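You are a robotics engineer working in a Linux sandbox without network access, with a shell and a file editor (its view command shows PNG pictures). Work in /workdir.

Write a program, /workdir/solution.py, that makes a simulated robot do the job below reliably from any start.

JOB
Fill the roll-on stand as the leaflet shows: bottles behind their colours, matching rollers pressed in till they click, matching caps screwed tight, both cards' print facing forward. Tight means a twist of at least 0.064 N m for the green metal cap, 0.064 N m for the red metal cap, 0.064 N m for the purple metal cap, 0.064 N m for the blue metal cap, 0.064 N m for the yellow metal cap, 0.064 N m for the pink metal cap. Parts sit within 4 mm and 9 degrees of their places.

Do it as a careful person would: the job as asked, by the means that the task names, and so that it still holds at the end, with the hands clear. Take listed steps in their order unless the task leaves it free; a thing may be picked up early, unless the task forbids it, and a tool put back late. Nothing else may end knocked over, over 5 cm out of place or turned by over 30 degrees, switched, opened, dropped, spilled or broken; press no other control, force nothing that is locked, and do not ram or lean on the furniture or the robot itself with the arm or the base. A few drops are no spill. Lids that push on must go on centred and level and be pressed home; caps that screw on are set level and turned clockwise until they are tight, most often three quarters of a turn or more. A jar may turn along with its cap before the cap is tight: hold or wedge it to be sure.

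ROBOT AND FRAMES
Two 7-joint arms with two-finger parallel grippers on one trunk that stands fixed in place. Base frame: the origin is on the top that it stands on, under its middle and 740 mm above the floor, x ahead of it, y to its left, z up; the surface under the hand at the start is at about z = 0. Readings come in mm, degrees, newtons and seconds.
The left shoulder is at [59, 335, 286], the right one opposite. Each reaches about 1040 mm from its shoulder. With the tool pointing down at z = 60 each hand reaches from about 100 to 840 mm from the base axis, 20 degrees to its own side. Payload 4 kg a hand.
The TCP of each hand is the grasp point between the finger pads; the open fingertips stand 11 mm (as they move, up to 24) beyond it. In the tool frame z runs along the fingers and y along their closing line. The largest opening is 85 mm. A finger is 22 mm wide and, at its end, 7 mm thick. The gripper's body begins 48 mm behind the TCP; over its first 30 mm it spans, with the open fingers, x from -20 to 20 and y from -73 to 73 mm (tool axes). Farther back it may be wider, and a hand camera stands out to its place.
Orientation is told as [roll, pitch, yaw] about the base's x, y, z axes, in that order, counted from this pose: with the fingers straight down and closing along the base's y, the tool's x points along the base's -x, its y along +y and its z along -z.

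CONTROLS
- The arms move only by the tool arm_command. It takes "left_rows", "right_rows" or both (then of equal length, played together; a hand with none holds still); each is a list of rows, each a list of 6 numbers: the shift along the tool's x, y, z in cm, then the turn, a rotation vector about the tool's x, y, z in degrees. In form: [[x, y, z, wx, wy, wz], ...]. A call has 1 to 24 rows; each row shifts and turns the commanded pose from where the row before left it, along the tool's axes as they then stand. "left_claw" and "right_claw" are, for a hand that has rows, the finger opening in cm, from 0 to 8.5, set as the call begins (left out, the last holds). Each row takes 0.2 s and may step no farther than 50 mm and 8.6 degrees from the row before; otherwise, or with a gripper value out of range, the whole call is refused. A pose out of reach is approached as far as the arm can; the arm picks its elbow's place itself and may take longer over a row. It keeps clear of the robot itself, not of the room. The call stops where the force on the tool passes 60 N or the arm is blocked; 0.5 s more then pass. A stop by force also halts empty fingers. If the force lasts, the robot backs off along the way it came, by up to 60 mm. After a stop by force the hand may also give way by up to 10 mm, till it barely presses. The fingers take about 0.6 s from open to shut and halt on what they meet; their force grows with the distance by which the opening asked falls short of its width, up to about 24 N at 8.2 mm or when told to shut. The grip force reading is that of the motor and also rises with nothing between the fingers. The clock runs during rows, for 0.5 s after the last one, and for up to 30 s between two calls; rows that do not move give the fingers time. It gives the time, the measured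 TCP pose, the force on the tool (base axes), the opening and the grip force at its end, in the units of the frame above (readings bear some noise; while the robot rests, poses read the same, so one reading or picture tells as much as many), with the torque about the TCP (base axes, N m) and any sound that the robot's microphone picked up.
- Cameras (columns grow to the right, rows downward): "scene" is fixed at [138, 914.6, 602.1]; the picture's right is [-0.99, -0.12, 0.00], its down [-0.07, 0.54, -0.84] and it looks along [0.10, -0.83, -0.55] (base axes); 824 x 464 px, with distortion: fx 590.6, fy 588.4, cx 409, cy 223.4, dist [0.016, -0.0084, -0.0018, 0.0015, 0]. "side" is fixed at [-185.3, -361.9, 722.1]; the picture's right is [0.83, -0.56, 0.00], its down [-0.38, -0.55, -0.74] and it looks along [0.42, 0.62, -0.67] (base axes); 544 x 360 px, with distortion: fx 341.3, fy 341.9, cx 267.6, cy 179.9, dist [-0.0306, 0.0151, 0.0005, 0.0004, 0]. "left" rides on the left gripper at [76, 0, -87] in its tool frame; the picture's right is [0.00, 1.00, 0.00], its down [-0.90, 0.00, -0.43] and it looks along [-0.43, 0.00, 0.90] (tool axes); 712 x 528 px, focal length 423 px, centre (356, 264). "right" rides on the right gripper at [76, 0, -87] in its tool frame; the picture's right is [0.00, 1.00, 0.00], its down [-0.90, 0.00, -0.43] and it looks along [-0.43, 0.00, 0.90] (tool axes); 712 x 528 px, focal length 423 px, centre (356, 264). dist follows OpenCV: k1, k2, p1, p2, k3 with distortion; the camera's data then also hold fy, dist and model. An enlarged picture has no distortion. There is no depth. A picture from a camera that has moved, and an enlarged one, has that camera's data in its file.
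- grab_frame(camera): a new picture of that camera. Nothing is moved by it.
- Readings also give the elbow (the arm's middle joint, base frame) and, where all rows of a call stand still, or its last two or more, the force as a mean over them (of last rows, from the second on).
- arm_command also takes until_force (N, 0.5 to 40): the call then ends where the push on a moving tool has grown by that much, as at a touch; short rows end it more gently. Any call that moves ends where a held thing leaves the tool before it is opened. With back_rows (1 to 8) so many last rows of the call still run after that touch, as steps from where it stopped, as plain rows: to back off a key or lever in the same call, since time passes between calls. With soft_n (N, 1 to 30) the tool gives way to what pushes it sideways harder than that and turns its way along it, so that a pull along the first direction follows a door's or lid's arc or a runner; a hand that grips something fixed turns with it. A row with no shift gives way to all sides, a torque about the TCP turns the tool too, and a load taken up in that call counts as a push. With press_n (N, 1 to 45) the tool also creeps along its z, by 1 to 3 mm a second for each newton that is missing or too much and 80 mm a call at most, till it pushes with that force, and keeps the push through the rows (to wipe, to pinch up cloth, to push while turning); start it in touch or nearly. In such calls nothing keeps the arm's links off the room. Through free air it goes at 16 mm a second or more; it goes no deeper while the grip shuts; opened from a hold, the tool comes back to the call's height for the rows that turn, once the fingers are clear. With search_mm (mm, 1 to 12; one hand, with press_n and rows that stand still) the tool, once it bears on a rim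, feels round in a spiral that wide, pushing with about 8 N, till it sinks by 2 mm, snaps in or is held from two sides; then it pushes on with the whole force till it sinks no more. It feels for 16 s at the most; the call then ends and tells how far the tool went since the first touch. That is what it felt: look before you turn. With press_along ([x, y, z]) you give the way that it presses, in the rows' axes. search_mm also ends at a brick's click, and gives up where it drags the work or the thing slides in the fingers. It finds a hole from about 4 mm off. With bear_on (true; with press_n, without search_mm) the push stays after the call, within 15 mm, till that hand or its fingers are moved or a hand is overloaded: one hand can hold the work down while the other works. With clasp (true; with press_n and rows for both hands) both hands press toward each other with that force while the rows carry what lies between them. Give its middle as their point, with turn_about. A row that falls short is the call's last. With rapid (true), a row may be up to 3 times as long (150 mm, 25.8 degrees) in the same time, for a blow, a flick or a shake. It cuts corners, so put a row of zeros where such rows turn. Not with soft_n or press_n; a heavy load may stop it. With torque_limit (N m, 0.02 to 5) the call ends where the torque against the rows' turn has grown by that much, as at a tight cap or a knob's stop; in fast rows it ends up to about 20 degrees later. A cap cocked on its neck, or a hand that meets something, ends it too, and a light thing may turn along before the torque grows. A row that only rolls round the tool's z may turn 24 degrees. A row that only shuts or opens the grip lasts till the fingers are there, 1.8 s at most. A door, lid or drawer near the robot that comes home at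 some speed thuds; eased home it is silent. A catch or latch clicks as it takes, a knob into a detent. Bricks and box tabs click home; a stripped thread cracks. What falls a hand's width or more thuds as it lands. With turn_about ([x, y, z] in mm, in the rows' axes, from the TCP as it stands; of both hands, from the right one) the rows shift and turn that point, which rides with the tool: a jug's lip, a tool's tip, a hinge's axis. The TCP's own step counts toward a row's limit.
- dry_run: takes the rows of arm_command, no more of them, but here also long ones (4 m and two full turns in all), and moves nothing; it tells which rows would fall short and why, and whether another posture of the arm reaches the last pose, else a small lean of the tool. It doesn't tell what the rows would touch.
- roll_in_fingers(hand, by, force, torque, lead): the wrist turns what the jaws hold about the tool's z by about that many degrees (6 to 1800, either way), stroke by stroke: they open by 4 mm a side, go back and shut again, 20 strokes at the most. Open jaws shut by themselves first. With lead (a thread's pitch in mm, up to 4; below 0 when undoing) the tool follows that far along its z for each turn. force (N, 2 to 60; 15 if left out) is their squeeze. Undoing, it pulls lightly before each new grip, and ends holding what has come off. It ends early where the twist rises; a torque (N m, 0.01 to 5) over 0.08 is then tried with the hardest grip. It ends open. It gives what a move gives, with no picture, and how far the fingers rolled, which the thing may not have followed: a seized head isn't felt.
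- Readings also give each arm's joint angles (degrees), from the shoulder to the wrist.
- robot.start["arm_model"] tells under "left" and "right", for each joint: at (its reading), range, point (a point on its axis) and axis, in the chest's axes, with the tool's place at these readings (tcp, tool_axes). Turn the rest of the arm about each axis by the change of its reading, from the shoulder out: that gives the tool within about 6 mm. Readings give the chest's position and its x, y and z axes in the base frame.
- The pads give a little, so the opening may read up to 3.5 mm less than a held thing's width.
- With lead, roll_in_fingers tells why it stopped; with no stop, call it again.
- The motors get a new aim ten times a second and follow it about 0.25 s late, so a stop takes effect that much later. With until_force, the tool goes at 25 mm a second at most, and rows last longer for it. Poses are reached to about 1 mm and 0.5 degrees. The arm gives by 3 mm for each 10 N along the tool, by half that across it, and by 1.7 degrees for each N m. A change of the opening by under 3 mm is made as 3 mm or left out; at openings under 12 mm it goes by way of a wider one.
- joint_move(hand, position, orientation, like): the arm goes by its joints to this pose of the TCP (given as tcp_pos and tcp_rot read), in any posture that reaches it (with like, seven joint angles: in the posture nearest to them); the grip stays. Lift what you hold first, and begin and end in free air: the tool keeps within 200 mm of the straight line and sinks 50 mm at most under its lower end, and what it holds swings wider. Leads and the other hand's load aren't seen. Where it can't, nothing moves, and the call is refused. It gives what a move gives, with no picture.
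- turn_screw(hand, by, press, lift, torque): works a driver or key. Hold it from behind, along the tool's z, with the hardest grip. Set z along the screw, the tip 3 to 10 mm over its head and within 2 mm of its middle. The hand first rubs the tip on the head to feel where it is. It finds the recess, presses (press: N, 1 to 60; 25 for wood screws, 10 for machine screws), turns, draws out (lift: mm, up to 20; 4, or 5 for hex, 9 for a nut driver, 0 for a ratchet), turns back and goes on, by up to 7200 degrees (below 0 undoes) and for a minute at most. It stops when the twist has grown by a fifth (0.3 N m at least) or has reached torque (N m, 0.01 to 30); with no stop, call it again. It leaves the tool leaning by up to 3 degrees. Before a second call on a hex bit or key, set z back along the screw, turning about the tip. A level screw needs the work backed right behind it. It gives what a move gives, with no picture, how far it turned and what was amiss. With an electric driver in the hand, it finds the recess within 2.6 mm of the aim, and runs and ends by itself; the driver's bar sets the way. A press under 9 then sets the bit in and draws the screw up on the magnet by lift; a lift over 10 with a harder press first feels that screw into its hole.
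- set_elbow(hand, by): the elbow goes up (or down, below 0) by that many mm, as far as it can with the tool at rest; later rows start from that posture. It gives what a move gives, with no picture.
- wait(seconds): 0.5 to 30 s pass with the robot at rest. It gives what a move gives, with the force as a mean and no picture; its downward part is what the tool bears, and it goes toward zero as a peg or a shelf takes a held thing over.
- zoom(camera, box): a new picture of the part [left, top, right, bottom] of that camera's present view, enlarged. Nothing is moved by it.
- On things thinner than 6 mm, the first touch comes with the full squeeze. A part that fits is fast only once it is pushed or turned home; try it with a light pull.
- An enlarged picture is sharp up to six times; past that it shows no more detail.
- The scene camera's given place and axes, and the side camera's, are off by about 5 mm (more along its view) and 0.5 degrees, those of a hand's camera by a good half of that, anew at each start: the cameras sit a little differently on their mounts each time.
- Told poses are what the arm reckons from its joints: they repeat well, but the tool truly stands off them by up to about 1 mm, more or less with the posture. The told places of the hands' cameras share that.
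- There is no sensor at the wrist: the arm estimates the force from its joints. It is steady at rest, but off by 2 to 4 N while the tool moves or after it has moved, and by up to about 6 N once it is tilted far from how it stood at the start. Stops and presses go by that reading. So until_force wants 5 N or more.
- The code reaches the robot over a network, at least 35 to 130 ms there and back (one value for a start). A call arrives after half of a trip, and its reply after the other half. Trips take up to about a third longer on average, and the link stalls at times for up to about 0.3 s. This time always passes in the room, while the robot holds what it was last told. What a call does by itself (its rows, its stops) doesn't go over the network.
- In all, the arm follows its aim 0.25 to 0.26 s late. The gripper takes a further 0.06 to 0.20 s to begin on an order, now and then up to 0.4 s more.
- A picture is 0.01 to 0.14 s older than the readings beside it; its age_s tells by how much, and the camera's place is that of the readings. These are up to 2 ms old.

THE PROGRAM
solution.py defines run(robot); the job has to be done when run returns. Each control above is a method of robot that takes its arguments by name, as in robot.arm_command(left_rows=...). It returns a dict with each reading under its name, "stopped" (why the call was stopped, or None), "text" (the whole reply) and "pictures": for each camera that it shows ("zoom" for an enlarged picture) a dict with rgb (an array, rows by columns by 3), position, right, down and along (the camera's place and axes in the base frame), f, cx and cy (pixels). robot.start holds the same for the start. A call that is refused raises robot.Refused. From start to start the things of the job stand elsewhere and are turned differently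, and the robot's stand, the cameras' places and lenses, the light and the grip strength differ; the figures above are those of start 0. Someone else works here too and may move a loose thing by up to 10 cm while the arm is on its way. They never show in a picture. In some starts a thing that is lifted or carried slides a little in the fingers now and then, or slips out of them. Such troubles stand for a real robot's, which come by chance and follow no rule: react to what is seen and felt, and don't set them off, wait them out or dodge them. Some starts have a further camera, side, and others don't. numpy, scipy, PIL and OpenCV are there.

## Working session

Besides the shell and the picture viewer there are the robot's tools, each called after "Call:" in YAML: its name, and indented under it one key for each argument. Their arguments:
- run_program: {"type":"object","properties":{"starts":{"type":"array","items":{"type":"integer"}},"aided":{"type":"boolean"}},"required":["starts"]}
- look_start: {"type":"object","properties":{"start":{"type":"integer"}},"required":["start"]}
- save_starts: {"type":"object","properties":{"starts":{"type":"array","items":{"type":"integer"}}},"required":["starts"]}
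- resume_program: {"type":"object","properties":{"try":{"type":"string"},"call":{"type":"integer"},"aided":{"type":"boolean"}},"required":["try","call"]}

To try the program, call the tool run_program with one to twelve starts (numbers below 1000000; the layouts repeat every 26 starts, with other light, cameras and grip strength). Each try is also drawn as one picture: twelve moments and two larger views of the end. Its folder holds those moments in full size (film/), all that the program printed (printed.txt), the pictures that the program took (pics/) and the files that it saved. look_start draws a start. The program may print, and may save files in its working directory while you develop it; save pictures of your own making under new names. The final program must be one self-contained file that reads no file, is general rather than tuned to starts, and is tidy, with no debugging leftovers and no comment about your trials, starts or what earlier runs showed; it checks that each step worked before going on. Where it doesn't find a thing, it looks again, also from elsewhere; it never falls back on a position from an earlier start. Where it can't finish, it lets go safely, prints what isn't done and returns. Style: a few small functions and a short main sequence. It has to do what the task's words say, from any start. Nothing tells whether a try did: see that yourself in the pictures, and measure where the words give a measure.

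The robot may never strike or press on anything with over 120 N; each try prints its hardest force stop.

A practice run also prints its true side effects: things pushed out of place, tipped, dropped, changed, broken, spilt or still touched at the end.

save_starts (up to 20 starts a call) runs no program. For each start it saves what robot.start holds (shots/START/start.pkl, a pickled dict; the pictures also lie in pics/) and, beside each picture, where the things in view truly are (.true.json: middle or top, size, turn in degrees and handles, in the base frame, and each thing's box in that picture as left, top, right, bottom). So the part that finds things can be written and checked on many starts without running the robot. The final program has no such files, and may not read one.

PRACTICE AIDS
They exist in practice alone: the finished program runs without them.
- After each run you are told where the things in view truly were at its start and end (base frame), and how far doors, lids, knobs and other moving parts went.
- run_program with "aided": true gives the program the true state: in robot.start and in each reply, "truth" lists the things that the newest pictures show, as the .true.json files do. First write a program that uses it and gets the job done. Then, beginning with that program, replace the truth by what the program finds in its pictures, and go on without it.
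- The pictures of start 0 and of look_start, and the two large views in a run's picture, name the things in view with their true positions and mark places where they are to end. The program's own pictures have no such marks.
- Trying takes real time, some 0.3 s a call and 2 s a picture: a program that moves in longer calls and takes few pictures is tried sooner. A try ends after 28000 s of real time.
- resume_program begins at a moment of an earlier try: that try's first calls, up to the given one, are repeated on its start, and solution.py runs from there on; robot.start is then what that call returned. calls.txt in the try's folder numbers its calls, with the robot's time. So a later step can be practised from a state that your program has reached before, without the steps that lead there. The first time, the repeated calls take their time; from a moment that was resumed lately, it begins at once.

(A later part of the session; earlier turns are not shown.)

View /workdir/dev/m0.png

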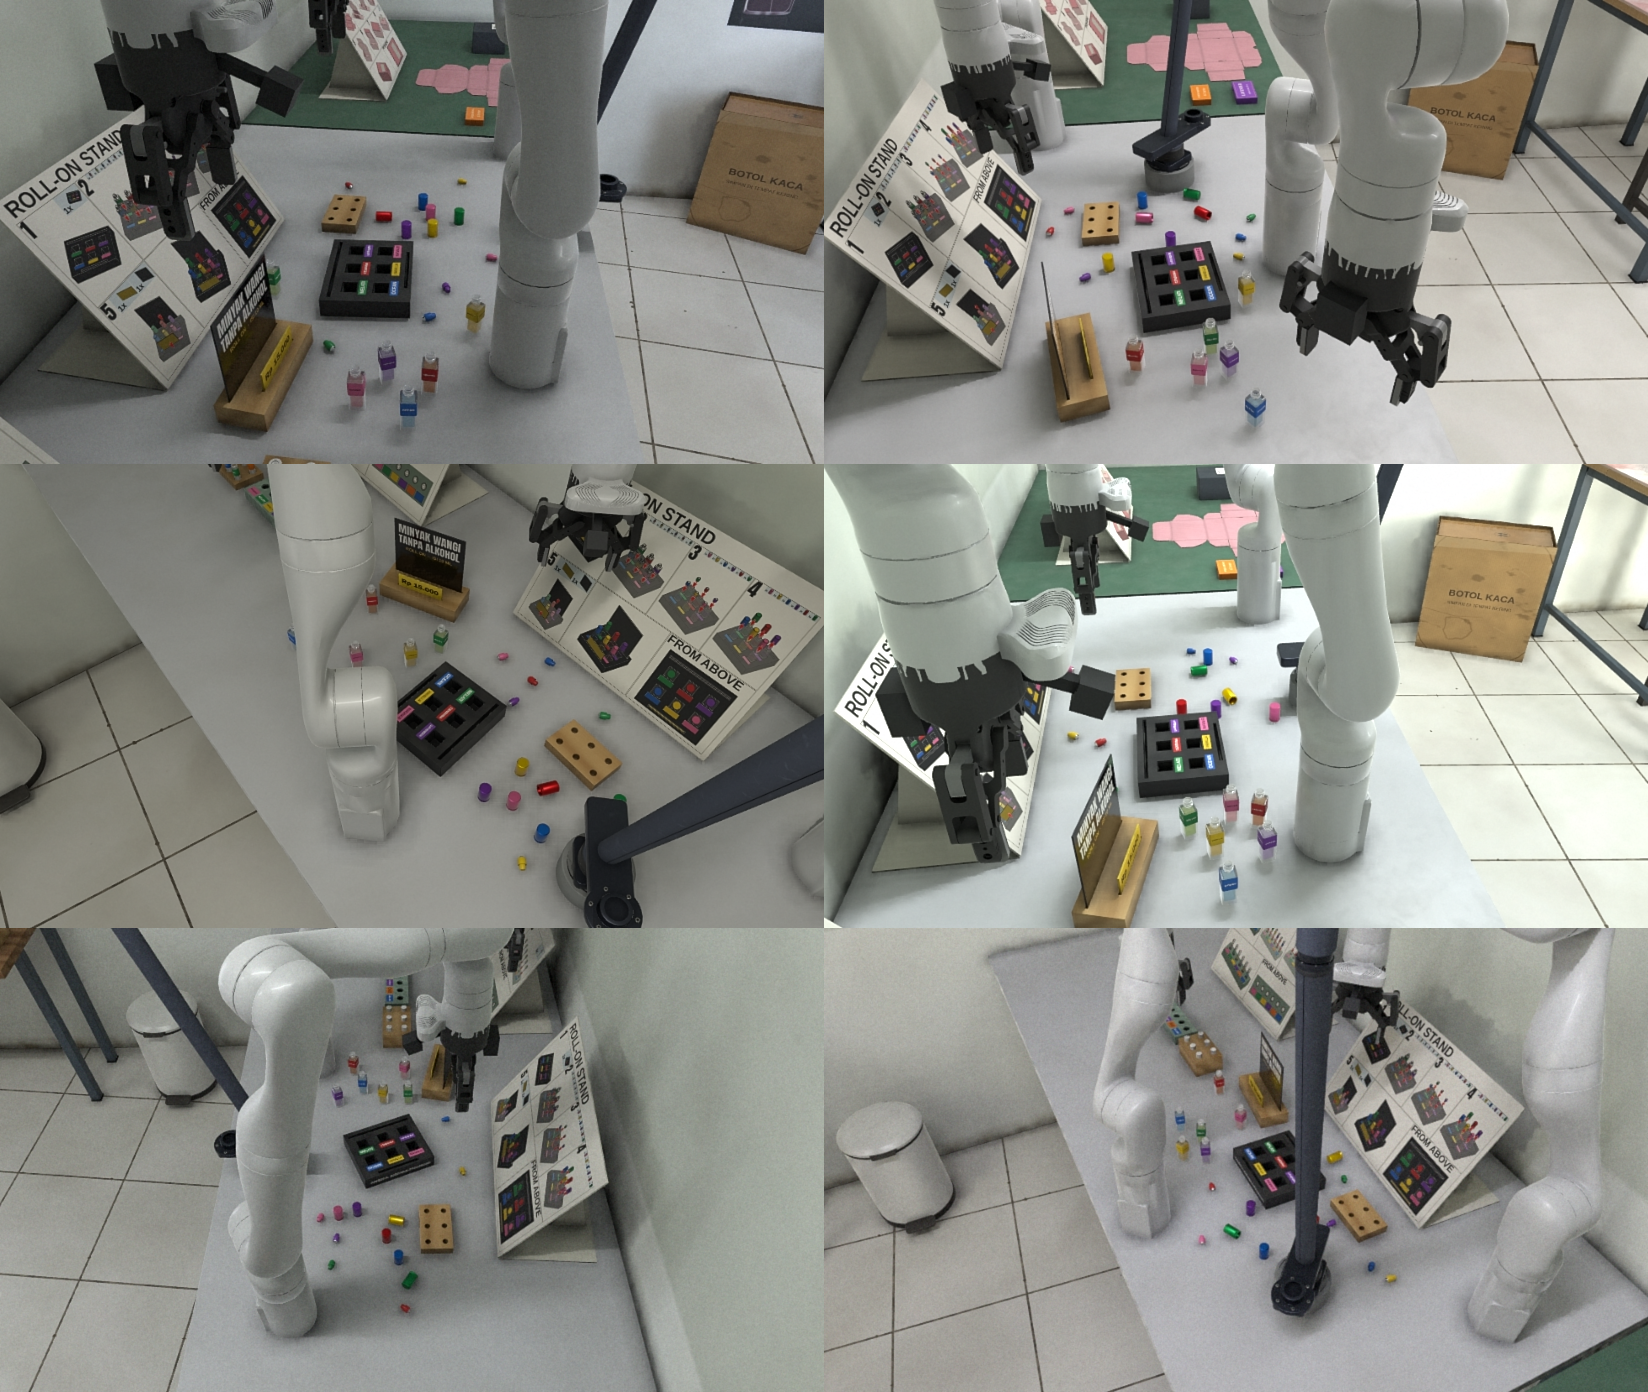

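View /workdir/dev/m6.png

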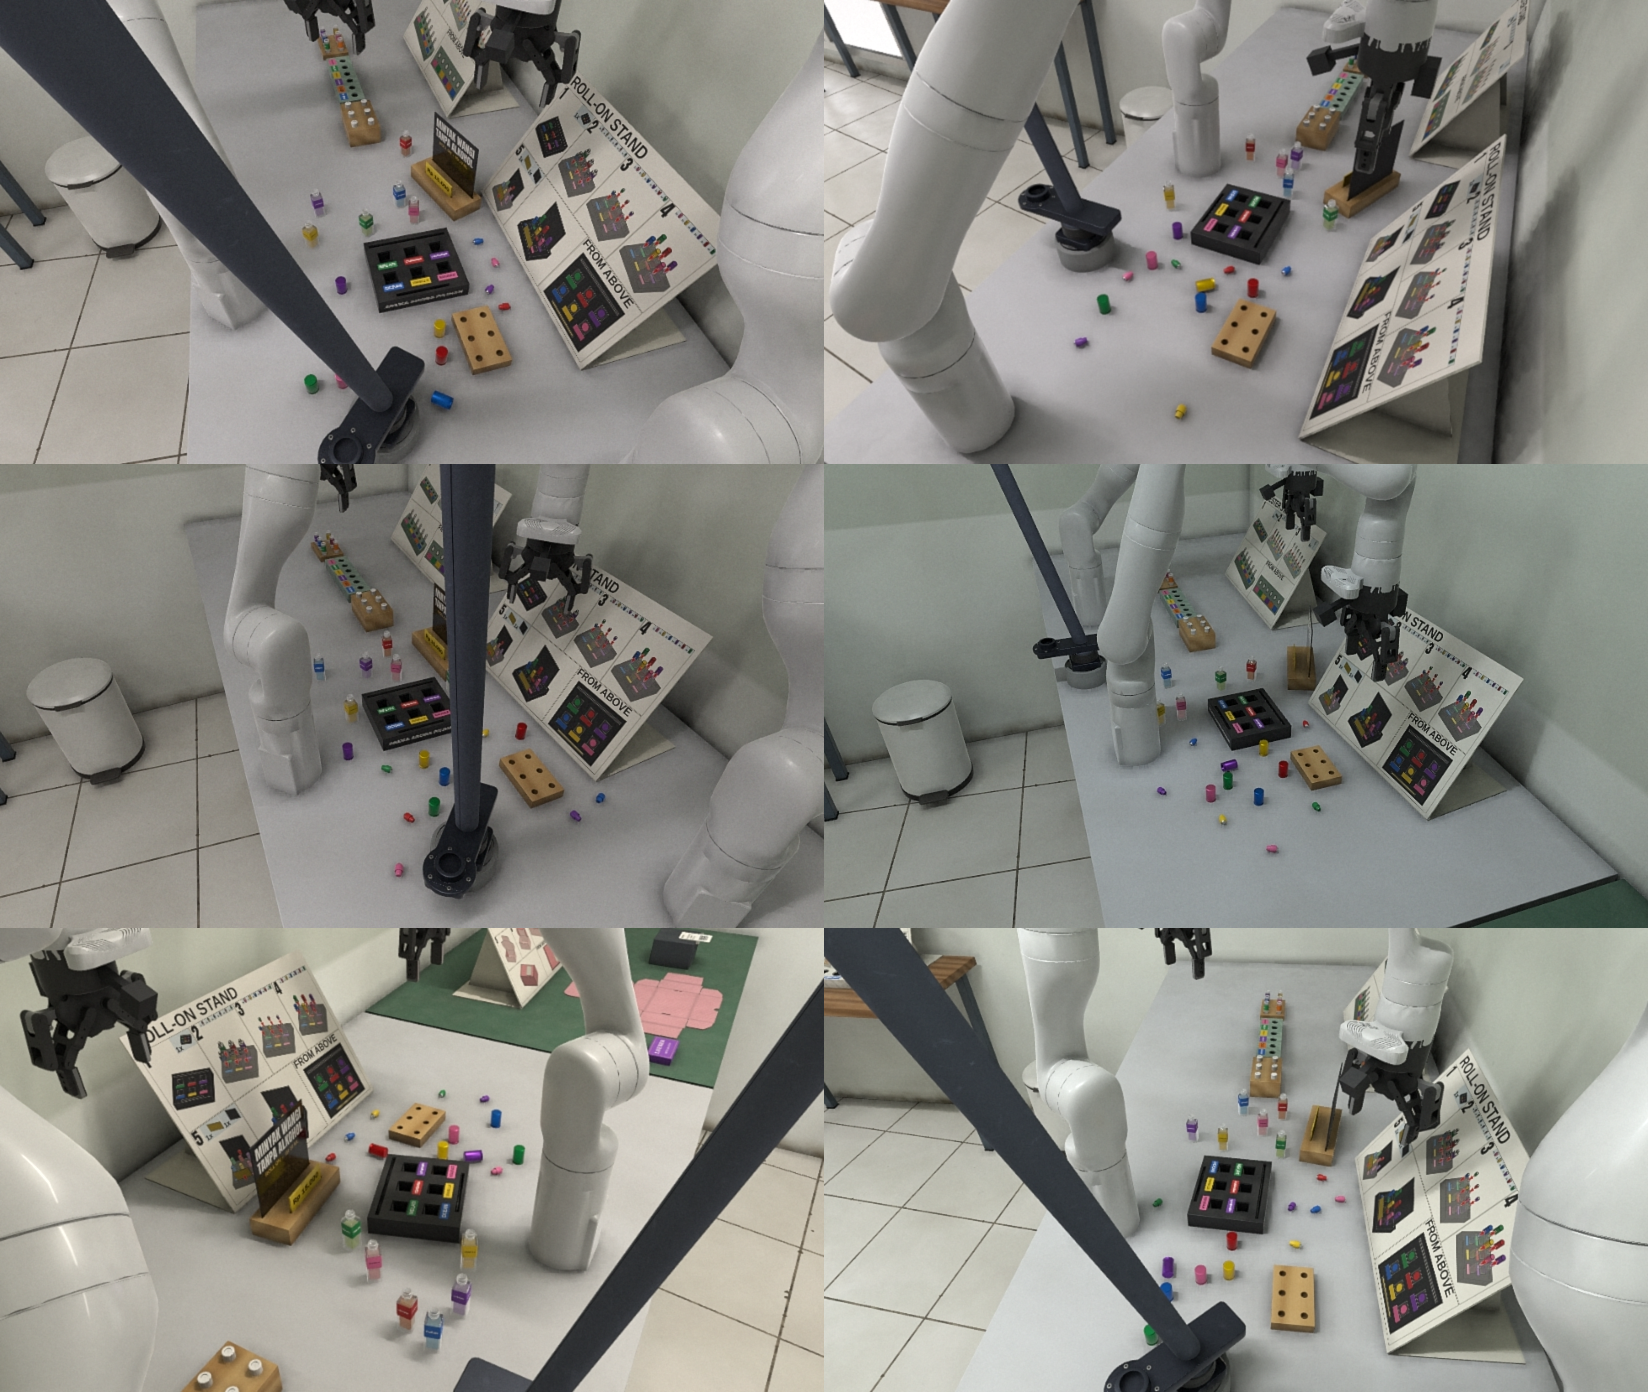

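View /workdir/dev/m12.png

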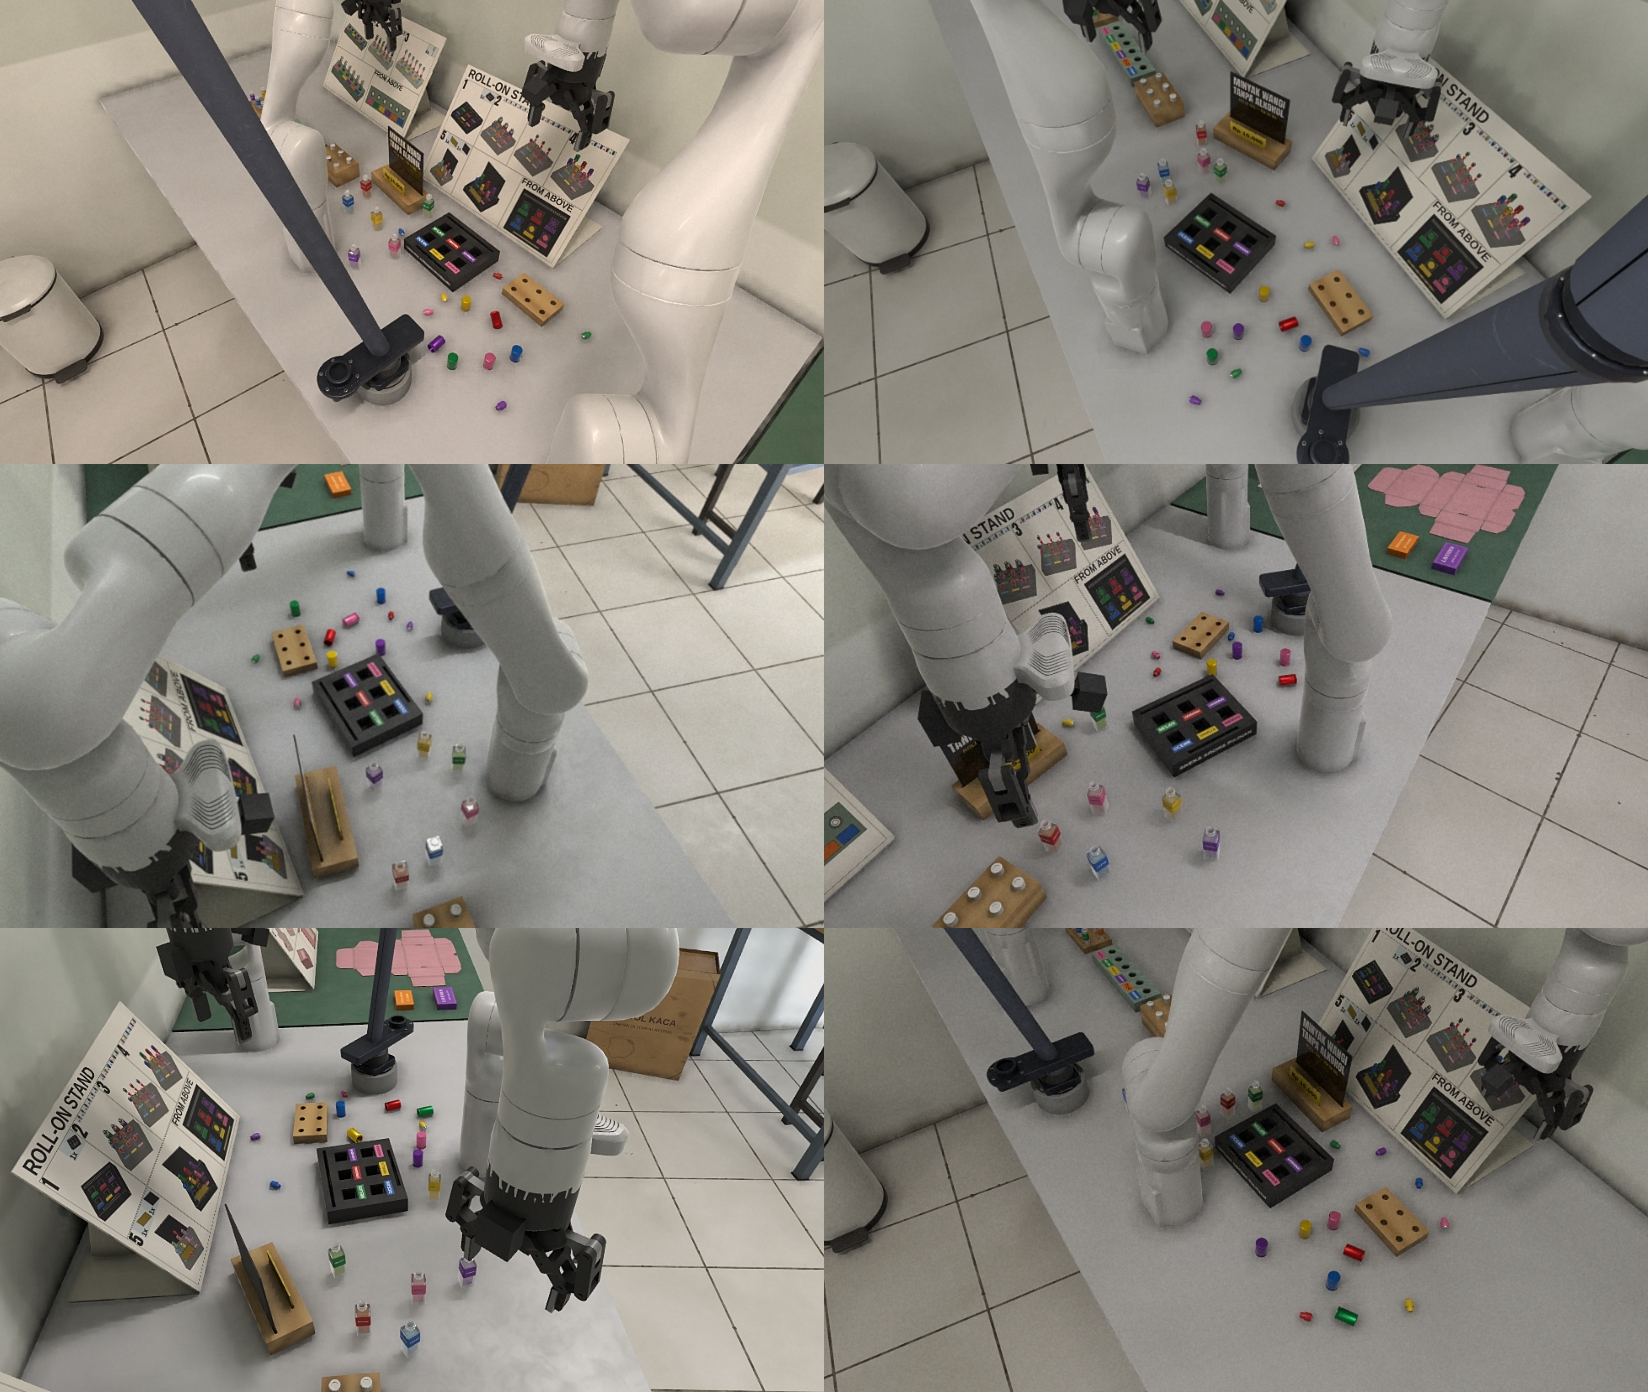

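View /workdir/dev/m18.png

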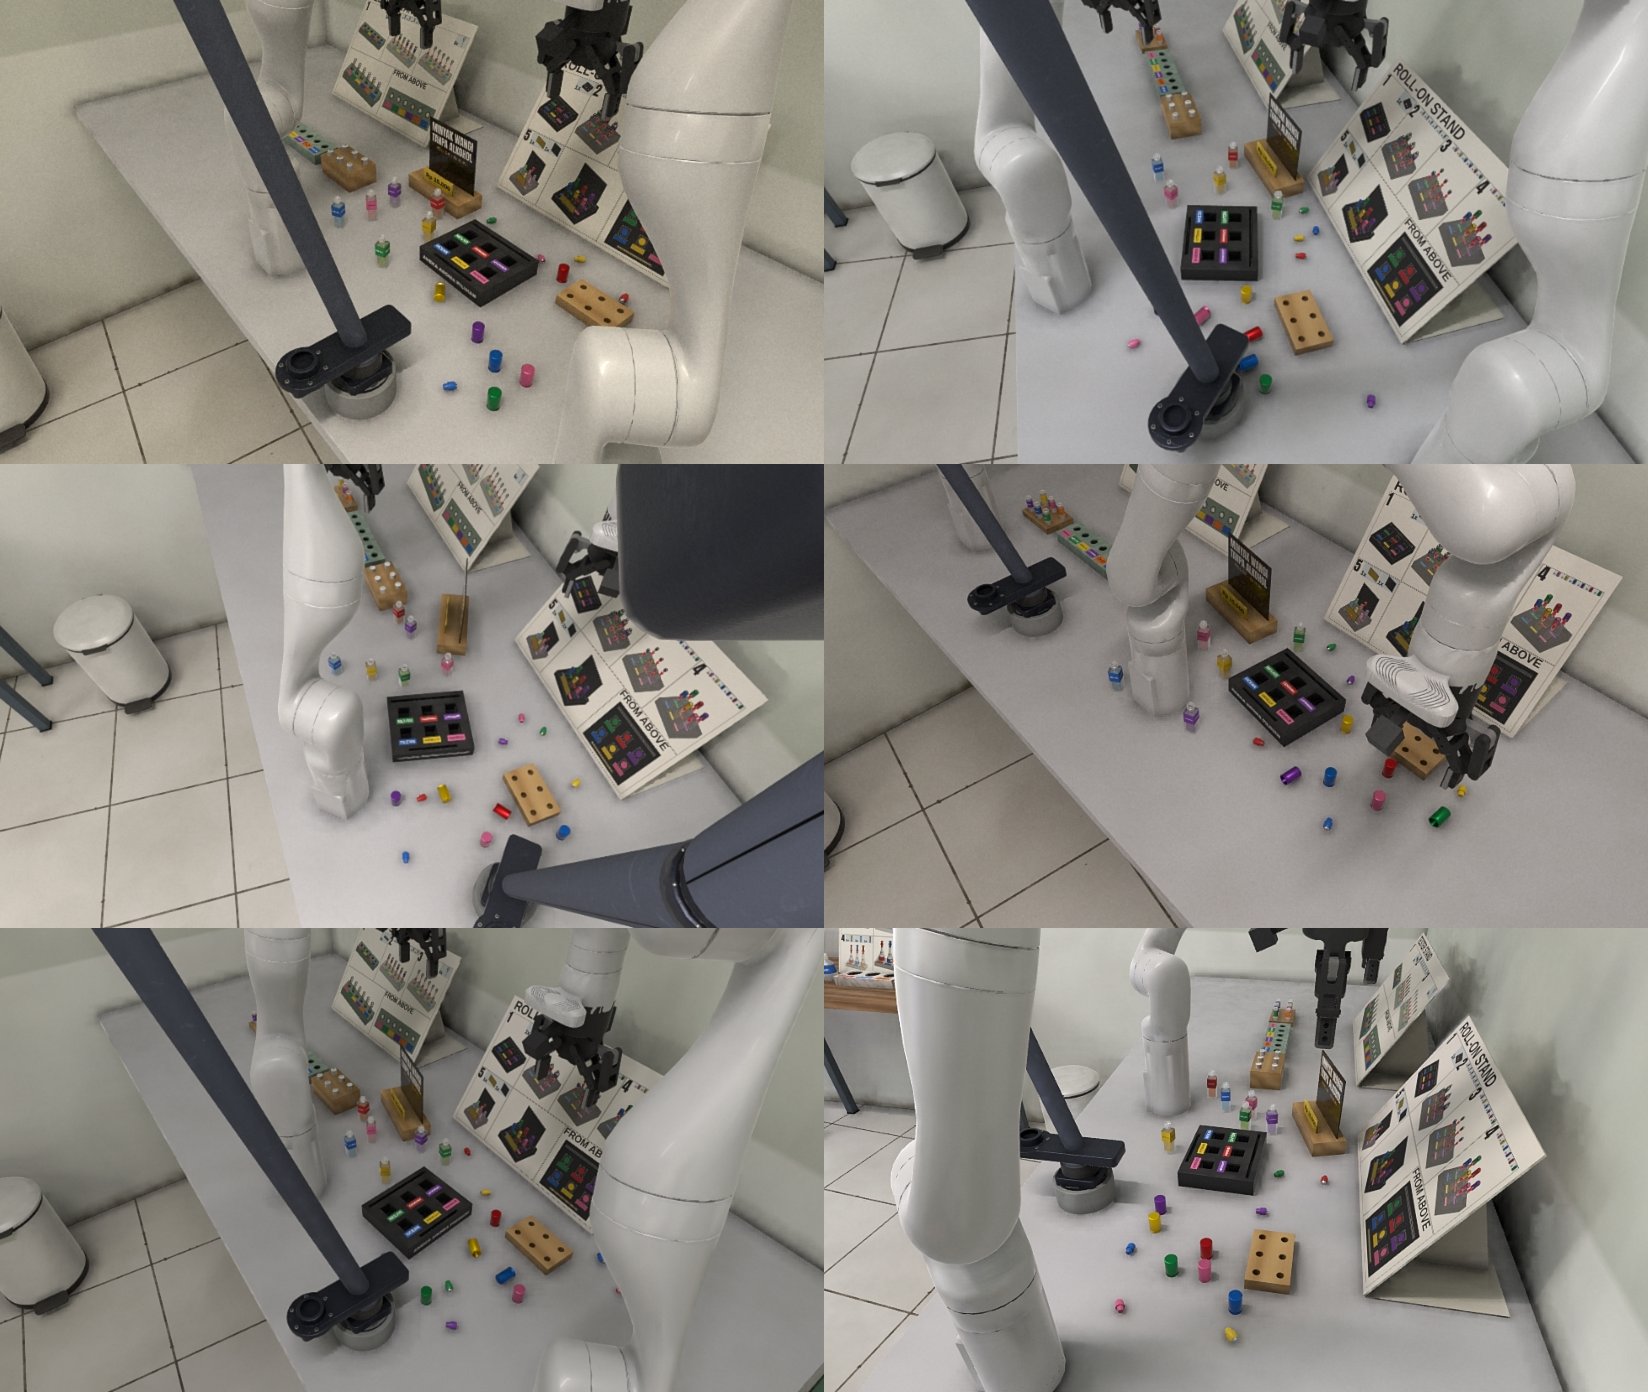

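```bash
cd /workdir; python3 -c "
import pickle, json, glob
for s in range(26):
    d=pickle.load(open(f'shots/{s}/start.pkl','rb'))
    T={}
    for f in sorted(glob.glob(f'shots/{s}/pics/*.true.json')):
        for t in json.load(open(f))['things']: T[t['name']]=t
    f=lambda t:'(%d,%d,%d)'%(t['centre'][0],t['centre'][1],t['yaw'])
    print(s,'S',f(T['roll-on stand']),'H',f(T['header card']) if 'header card' in T else None,'B',*[f(t) for n,t in T.items() if 'bottle' in n],'R',*['(%d,%d)'%tuple(t['centre'][:2])+('' if t['tilt']==90 else '!') for n,t in T.items() if 'roller' in n],'C',*[f(t)+str(t['tilt']) for n,t in T.items() if 'cap' in n], [n for n in T if not any(k in n for k in ('bottle','roller','cap','card','stand'))])
"
cat > solution.py <<'E'
import numpy as np, cv2
def run(robot):
    s=robot.start
    r=robot.zoom(camera="scene", box=[0,90,300,390])
    r=robot.zoom(camera="scene", box=[300,170,500,330])
    print(r['text']); print({k:v for k,v in r['pictures']['zoom'].items() if k!='rgb'})
    r=robot.joint_move(hand="right",position=[400,150,330],orientation=[0,-25,0])
    print(r['text'])
    r=robot.grab_frame(camera="right")
    print(r['text'])
    for b in ([0,0,356,264],[356,0,712,264],[178,100,534,364]):
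        r=robot.zoom(camera="right", box=b)
    print(r['text']); print({k:v for k,v in r['pictures']['zoom'].items() if k!='rgb'})
    r=robot.arm_command(right_rows=[[0,0,-1,0,0,0]])
    print(r['text']); print(r.keys(), r['pictures'].keys())
    r=robot.dry_run(right_rows=[[0,0,-1,0,0,0],[0,0,0,0,0,200]])
    print(r)
    print([a for a in dir(robot)])
E
```

```text
0 S (299,186,-85) H (414,400,-95) B (444,232,-99) (182,394,-90) (240,381,-67) (202,451,-83) (129,276,-122) (271,429,-86) R (329,337) (399,-119) (176,186) (196,259) (170,-166) (106,96) C (167,-15,-94)0 []
1 S (237,235,-130) H (465,220,-124) B (308,358,-132) (396,294,-151) (323,404,-106) (366,480,-97) (193,337,-117) (360,381,-148) R (11,212) (268,-50) (312,94) (69,232) (113,263) (203,-73) C (22,79,-72)90 []
2 S (236,235,143) H (533,294,-110) B (388,256,-113) (467,392,15) (268,384,-130) (359,511,-128) (350,304,-70) (333,398,-158) R (278,-30) (336,89) (288,120) (382,60) (6,98) (384,143) C (114,-40,-103)0 []
3 S (255,142,-89) H (362,366,-105) B (250,303,19) (150,296,-112) (149,356,106) (208,416,-83) (217,342,-79) (189,284,-87) R (359,210) (386,92) (136,-136) (219,-181) (432,68) (458,-141) C (208,-103,5)90 []
4 S (238,46,23) H (384,284,-104) B (284,203,-90) (154,306,-108) (121,200,-65) (178,239,-95) (226,206,-103) (278,286,-120) R (128,-230) (270,-325) (134,-171) (371,143) (398,-8) (99,-121) C (278,-269,57)90 []
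5 S (262,121,-136) H (477,206,-143) B (296,306,-162) (469,329,-141) (245,277,-154) (318,366,-149) (235,325,155) (369,241,164) R (287,-15) (175,236) (163,-18) (89,-110) (73,-147) (41,206) C (78,158,-109)90 []
6 S (265,99,-46) H (498,141,-118) B (304,226,-104) (547,279,-105) (301,338,-126) (402,211,-127) (227,299,-98) (377,163,-61) R (68,134) (277,-72) (296,-35) (388,29) (340,252) (356,-21) C (-3,127,-172)0 []
7 S (229,176,-90) H (426,363,-115) B (379,241,-124) (154,394,-71) (257,402,-9) (274,303,-76) (75,173,-58) (238,365,-89) R (163,35) (255,60) (110,-171) (346,97) (305,-210) (101,-25) C (105,-99,-67)0 []
8 S (269,192,-47) H (492,191,-132) B (378,141,-142) (440,317,126) (351,327,-114) (308,417,-152) (216,295,-126) (367,264,-79) R (124,179) (41,105) (147,-147) (200,-181) (275,41) (-51,84) C (70,71,-125)0 []
9 S (311,-308,-89) H (524,-153,-112) B (296,-159,-70) (381,-136,-126) (115,-203,-95) (177,-100,-82) (125,-245,-61) (177,-240,-7) R (339,-605) (427,-359) (76,-470) (175,-341) (164,-582) (223,-676) C (203,-493,-88)0 []
10 S (282,-322,-71) H (464,-224,-84) B (326,-190,-99) (189,-101,-89) (139,-153,-85) (147,-89,-75) (162,-232,-63) (268,-153,-52) R (393,-631) (470,-352) (311,-651) (476,-419) (473,-505) (205,-448) C (186,-496,-122)0 []
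11 S (264,241,-138) H (530,240,-145) B (417,271,41) (508,362,-132) (309,430,130) (453,432,-116) (339,363,-132) (436,348,-125) R (146,317) (431,168) (333,150) (362,116) (276,82) (416,105) C (-9,93,-164)0 []
12 S (293,142,-90) H (355,377,-93) B (336,267,-75) (264,418,-79) (110,246,-54) (198,398,-85) (216,309,-92) (194,216,24) R (348,-173) (326,31) (123,-167) (249,260) (199,59) (151,55) C (112,-58,-63)0 []
13 S (255,247,-113) H (537,251,-109) B (404,292,-118) (492,361,-152) (325,427,-87) (371,401,-148) (325,371,-135) (420,332,-37) R (23,150) (381,159) (-37,200) (119,-47) (300,85) (323,37) C (36,193,-159)0 []
14 S (242,116,-80) H (385,306,-94) B (139,284,-112) (291,434,85) (276,269,-69) (233,416,-91) (182,243,146) (159,376,-83) R (407,-62) (128,-85) (103,-44) (167,-234) (132,136) (357,67) C (306,-160,-107)0 []
15 S (256,233,-160) H (562,242,-143) B (409,189,-156) (494,402,-122) (280,468,-115) (433,458,117) (321,392,-142) (425,354,-110) R (287,-66) (296,86) (129,-121) (140,23) (461,172) (292,39) C (-23,123,-131)0 []
16 S (254,198,-127) H (528,259,-110) B (414,303,-113) (461,401,-136) (303,463,-122) (442,469,-106) (196,319,-53) (373,427,-138) R (133,-63) (293,-45) (356,85) (57,182) (82,-13) C (22,160,-32)90 (49,96,-27)90 []
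17 S (249,-342,-87) H (409,-261,-90) B (291,-224,-96) (239,-211,-77) (101,-178,-71) (94,-105,84) (143,-291,-87) (180,-224,-93) R (358,-379) (122,-613) (417,-435) (426,-521) (260,-680) (404,-604) C (169,-645,121)90 []
18 S (316,95,-90) H (438,306,-91) B (187,203,113) (359,257,-85) (321,345,-73) (193,356,-65) (297,207,-72) (256,335,-122) R (432,176) (444,-120) (271,-238) (100,-77) (470,-10) (417,35) C (127,-135,-87)0 []
19 S (280,141,-152) H (531,140,-129) B (402,86,-164) (492,233,-61) (221,302,-130) (381,350,-131) (410,219,-122) (328,282,-102) R (441,43) (329,-1) (121,-207) (402,1) (367,20) (27,159) C (64,-60,-102)0 []
20 S (253,239,-60) H (536,277,-162) B (335,330,-135) (496,416,-123) (465,373,-109) (303,480,-112) (320,401,-53) (400,258,-107) R (340,23) (108,191) (284,91) (-4,175) (254,-64) (354,72) C (90,-23,-45)90 []
21 S (211,-487,-97) H (327,-267,-99) B (323,-412,-53) (85,-223,-111) (46,-426,-68) (9,-262,-55) (172,-370,-96) (194,-287,-59) R (371,-454) (108,-524) (332,-536) (75,-708) (276,-810) (370,-735) C (209,-815,179)90 []
22 S (201,133,6) H (369,389,-105) B (332,216,-103) (270,438,-64) (315,278,-72) (185,352,-98) (200,242,-120) (246,366,-122) R (149,-30) (392,213) (109,-89) (404,-140) (343,99) (381,-203) C (104,-26,-80)0 []
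23 S (220,131,-92) H (404,277,-72) B (241,256,-98) (146,385,-88) (295,256,-71) (186,332,-79) (106,155,-16) (246,306,-105) R (326,114) (407,109) (307,5) (119,-114) (297,-240) (139,-220) C (192,-145,-57)0 []
24 S (275,152,-92) H (441,237,-90) B (118,184,-52) (276,428,-127) (116,246,78) (161,422,114) (268,287,-76) (215,362,-62) R (125,-13) (317,-151) (279,-131) (332,34) (437,33) (145,-80) C (179,-148,-126)0 []
25 S (252,186,-102) H (440,396,-86) B (423,244,152) (282,439,-116) (126,278,-110) (200,351,29) (243,319,-72) (352,327,-87) R (451,47) (234,-109) (137,35) (449,125) (317,-173) C (171,-29,-171)90 (182,11,-71)0 []
```

Call:
run_program:
  starts: [0]
  aided: true

```text
start 0: the program ran to its end; ended at 3 s after 9 calls; force stops 0; side effects: none; picture: runs/003_start0/film.png
truly, at the start (base frame, mm): roll-on stand middle [299.0, 186.0, 16.0], turned -85.0 degrees; green roll-on bottle middle [444.0, 232.0, 34.0], turned -99.0 degrees; red roll-on bottle middle [182.0, 394.0, 34.0], turned -90.0 degrees; purple roll-on bottle middle [240.0, 381.0, 34.0], turned -67.0 degrees; blue roll-on bottle middle [202.0, 451.0, 34.0], turned -83.0 degrees; yellow roll-on bottle middle [129.0, 276.0, 34.0], turned -122.0 degrees; pink roll-on bottle middle [271.0, 429.0, 34.0], turned -86.0 degrees; header card middle [414.0, 400.0, 80.0], turned -95.0 degrees; price card middle [380.0, 403.0, 32.0], turned -95.0 degrees; green roller insert middle [329.0, 337.0, 6.0], turned -130.0 degrees; red roller insert middle [399.0, -119.0, 6.0], turned -135.0 degrees; purple roller insert middle [176.0, 186.0, 6.0], turned 22.0 degrees; blue roller insert middle [196.0, 259.0, 6.0], turned 119.0 degrees; yellow roller insert middle [170.0, -166.0, 6.0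], turned 79.0 degrees; pink roller insert middle [106.0, 96.0, 6.0], turned 86.0 degrees; green metal cap middle [167.0, -15.0, 15.0], turned -94.0 degrees
truly, at the end (base frame, mm): roll-on stand middle [299.0, 186.0, 16.0], turned -85.0 degrees; green roll-on bottle middle [444.0, 232.0, 34.0], turned -99.0 degrees; red roll-on bottle middle [182.0, 394.0, 34.0], turned -90.0 degrees; purple roll-on bottle middle [240.0, 381.0, 34.0], turned -67.0 degrees; blue roll-on bottle middle [202.0, 451.0, 34.0], turned -83.0 degrees; yellow roll-on bottle middle [129.0, 276.0, 34.0], turned -122.0 degrees; pink roll-on bottle middle [271.0, 429.0, 34.0], turned -86.0 degrees; header card middle [414.0, 400.0, 80.0], turned -95.0 degrees; price card middle [380.0, 403.0, 32.0], turned -95.0 degrees; green roller insert middle [329.0, 337.0, 6.0], turned -130.0 degrees; red roller insert middle [399.0, -119.0, 6.0], turned -135.0 degrees; purple roller insert middle [176.0, 186.0, 6.0], turned 22.0 degrees; blue roller insert middle [196.0, 259.0, 6.0], turned 119.0 degrees; yellow roller insert middle [170.0, -166.0, 6.0], turned 79.0 degrees; pink roller insert middle [106.0, 96.0, 6.0], turned 86.0 degrees; green metal cap middle [167.0, -15.0, 15.0], turned -94.0 degrees
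[0.0, 67.0]}, {'name': 'red roll-on bottle', 'centre': [182.0, 394.0, 34.0], 'size': [20.0, 20.0, 67.0], 'yaw': -90.0, 'tilt': 0, 'foot_top_z': [0.0, 67.0]}, {'name': 'purple roll-on bottle', 'centre': [240.0, 381.0, 34.0], 'size': [20.0, 20.0, 67.0], 'yaw': -67.0, 'tilt': 0, 'foot_top_z': [0.0, 67.0]}, {'name': 'blue roll-on bottle', 'centre': [202.0, 451.0, 34.0], 'size': [20.0, 20.0, 67.0], 'yaw': -83.0, 'tilt': 0, 'foot_top_z': [0.0, 67.0]}, {'name': 'yellow roll-on bottle', 'centre': [129.0, 276.0, 34.0], 'size': [20.0, 20.0, 67.0], 'yaw': -122.0, 'tilt': 0, 'foot_top_z': [0.0, 67.0]}, {'name': 'pink roll-on bottle', 'centre': [271.0, 429.0, 34.0], 'size': [20.0, 20.0, 67.0], 'yaw': -86.0, 'tilt': 0, 'foot_top_z': [0.0, 67.0]}, {'name': 'header card', 'centre': [414.0, 400.0, 80.0], 'size': [140.0, 2.0, 150.0], 'yaw': -95.0, 'tilt': 0, 'foot_top_z': [5.0, 155.0]}, {'name': 'price card', 'centre': [380.0, 403.0, 32.0], 'size': [90.0, 2.0, 54.0], 'yaw': -95.0, 'tilt': 0, 'foot_top_z': [5.0, 59.0]}, {'name': 'green roller insert', 'centre': [329.0, 337.0, 6.0], 'size': [12.0, 12.0, 20.0], 'yaw': -130.0, 'tilt': 90, 'foot_top_z': [0.0, 12.0]}, {'name': 'red roller insert', 'centre': [399.0, -119.0, 6.0], 'size': [12.0, 12.0, 20.0], 'yaw': -135.0, 'tilt': 90, 'foot_top_z': [0.0, 12.0]}, {'name': 'purple roller insert', 'centre': [176.0, 186.0, 6.0], 'size': [12.0, 12.0, 20.0], 'yaw': 22.0, 'tilt': 90, 'foot_top_z': [0.0, 12.0]}, {'name': 'blue roller insert', 'centre': [196.0, 259.0, 6.0], 'size': [12.0, 12.0, 20.0], 'yaw': 119.0, 'tilt': 90, 'foot_top_z': [0.0, 12.0]}, {'name': 'yellow roller insert', 'centre': [170.0, -166.0, 6.0], 'size': [12.0, 12.0, 20.0], 'yaw': 79.0, 'tilt': 90, 'foot_top_z': [0.0, 12.0]}, {'name': 'pink roller insert', 'centre': [106.0, 96.0, 6.0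], 'size': [12.0, 12.0, 20.0], 'yaw': 86.0, 'tilt': 90, 'foot_top_z': [0.0, 12.0]}, {'name': 'green metal cap', 'centre': [167.0, -15.0, 15.0], 'size': [19.0, 19.0, 30.0], 'yaw': -94.0, 'tilt': 0, 'foot_top_z': [0.0, 30.0]}], 'pictures': {}}
['Refused', '__class__', '__delattr__', '__dict__', '__dir__', '__doc__', '__eq__', '__firstlineno__', '__format__', '__ge__', '__getattr__', '__getattribute__', '__getstate__', '__gt__', '__hash__', '__init__', '__init_subclass__', '__le__', '__lt__', '__module__', '__ne__', '__new__', '__reduce__', '__reduce_ex__', '__repr__', '__setattr__', '__sizeof__', '__static_attributes__', '__str__', '__subclasshook__', '__weakref__', '_answer', '_n', 'start']
```

```bash
cd /workdir; ls -R runs/003_start0; cut -c1-400 runs/003_start0/printed.txt | grep -v "^left_\|^chest" | head -70; cat runs/003_start0/calls.txt | cut -c1-200
```

```text
runs/003_start0:
calls.txt
film
film.png
pics
printed.txt
solution.py

runs/003_start0/film:
00_0s.png
01_0s.png
02_0s.png
03_0s.png
04_0s.png
05_0s.png
06_3s.png
07_3s.png
08_3s.png
09_3s.png
10_3s.png
11_3s.png

runs/003_start0/pics:
000_left.json
000_left.png
000_right.json
000_right.png
000_scene.json
000_scene.png
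000_side.json
000_side.png
001_zoom.json
001_zoom.png
002_zoom.json
002_zoom.png
004_right.json
004_right.png
005_zoom.json
005_zoom.png
006_zoom.json
006_zoom.png
007_zoom.json
007_zoom.png
2.86 times; it has an f, cx and cy of its own
{'position': array([138. , 914.6, 602.1]), 'right': array([-0.9924, -0.1228,  0.    ]), 'down': array([-0.0671,  0.5427, -0.8372]), 'along': array([ 0.1028, -0.8309, -0.5469]), 'f': 1691.0, 'cx': 437.9, 'cy': 153.2, 'age_s': 0.047}
time: 2.2
right_tcp_pos: [399.6, 150.7, 330.0]
right_tcp_rot: [-0.2, -25.1, -0.1]
right_contact_force: [0.1, 0.0, -0.5]
right_moment: [0.09, -0.11, -0.11]
right_opening: 85.1
right_gripper_force: 0.2
right_joint angles: [68.4, 30.3, 3.6, 66.7, 21.9, 73.6, 109.9]
right_elbow: [143.1, -134.0, 649.1]
taken
2.00 times; it has an f, cx and cy of its own
{'position': array([294. , 150.8, 376.1]), 'right': array([ 0.0031,  1.    , -0.0018]), 'down': array([ 6.364e-01, -5.000e-04,  7.713e-01]), 'along': array([ 0.7713, -0.0036, -0.6364]), 'f': 845.6, 'cx': 356.0, 'cy': 328.0, 'age_s': 0.026}
time: 3.2
right_tcp_pos: [395.4, 150.1, 339.1]
right_tcp_rot: [-0.2, -25.0, -0.1]
right_contact_force: [-0.4, 0.0, -0.3]
right_moment: [0.11, -0.2, -0.23]
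right_opening: 85.1
right_gripper_force: 0.0
right_joint angles: [68.7, 29.9, 3.4, 65.8, 21.9, 75.0, 110.0]
right_elbow: [140.9, -136.0, 651.0]
right joints allow a turn about the tool's z of: [330.0, -70.0]
dict_keys(['stopped', 'text', 'time', 'left_tcp_pos', 'left_tcp_rot', 'left_contact_force', 'left_moment', 'left_opening', 'left_gripper_force', 'left_joint angles', 'left_elbow', 'right_tcp_pos', 'right_tcp_rot', 'right_contact_force', 'right_moment', 'right_opening', 'right_gripper_force', 'right_joint angles', 'right_elbow', "right joints allow a turn about the tool's z of", 'chest position', '
{'stopped': None, 'text': 'every row is in reach', 'every row is in reach': '', 'truth': [{'name': 'roll-on stand', 'centre': [299.0, 186.0, 16.0], 'size': [160.0, 136.0, 32.0], 'yaw': -85.0, 'tilt': 0, 'foot_top_z': [0.0, 32.0]}, {'name': 'green roll-on bottle', 'centre': [444.0, 232.0, 34.0], 'size': [20.0, 20.0, 67.0], 'yaw': -99.0, 'tilt': 0, 'foot_top_z': [0.0, 67.0]}, {'name': 'red roll-on b
['Refused', '__class__', '__delattr__', '__dict__', '__dir__', '__doc__', '__eq__', '__firstlineno__', '__format__', '__ge__', '__getattr__', '__getattribute__', '__getstate__', '__gt__', '__hash__', '__init__', '__init_subclass__', '__le__', '__lt__', '__module__', '__ne__', '__new__', '__reduce__', '__reduce_ex__', '__repr__', '__setattr__', '__sizeof__', '__static_attributes__', '__str__', '__s
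1 0.1 s zoom
2 0.2 s zoom
3 2.2 s joint_move
4 2.2 s grab_frame
5 2.3 s zoom
6 2.4 s zoom
7 2.4 s zoom
8 3.2 s arm_command
9 3.4 s dry_run
```

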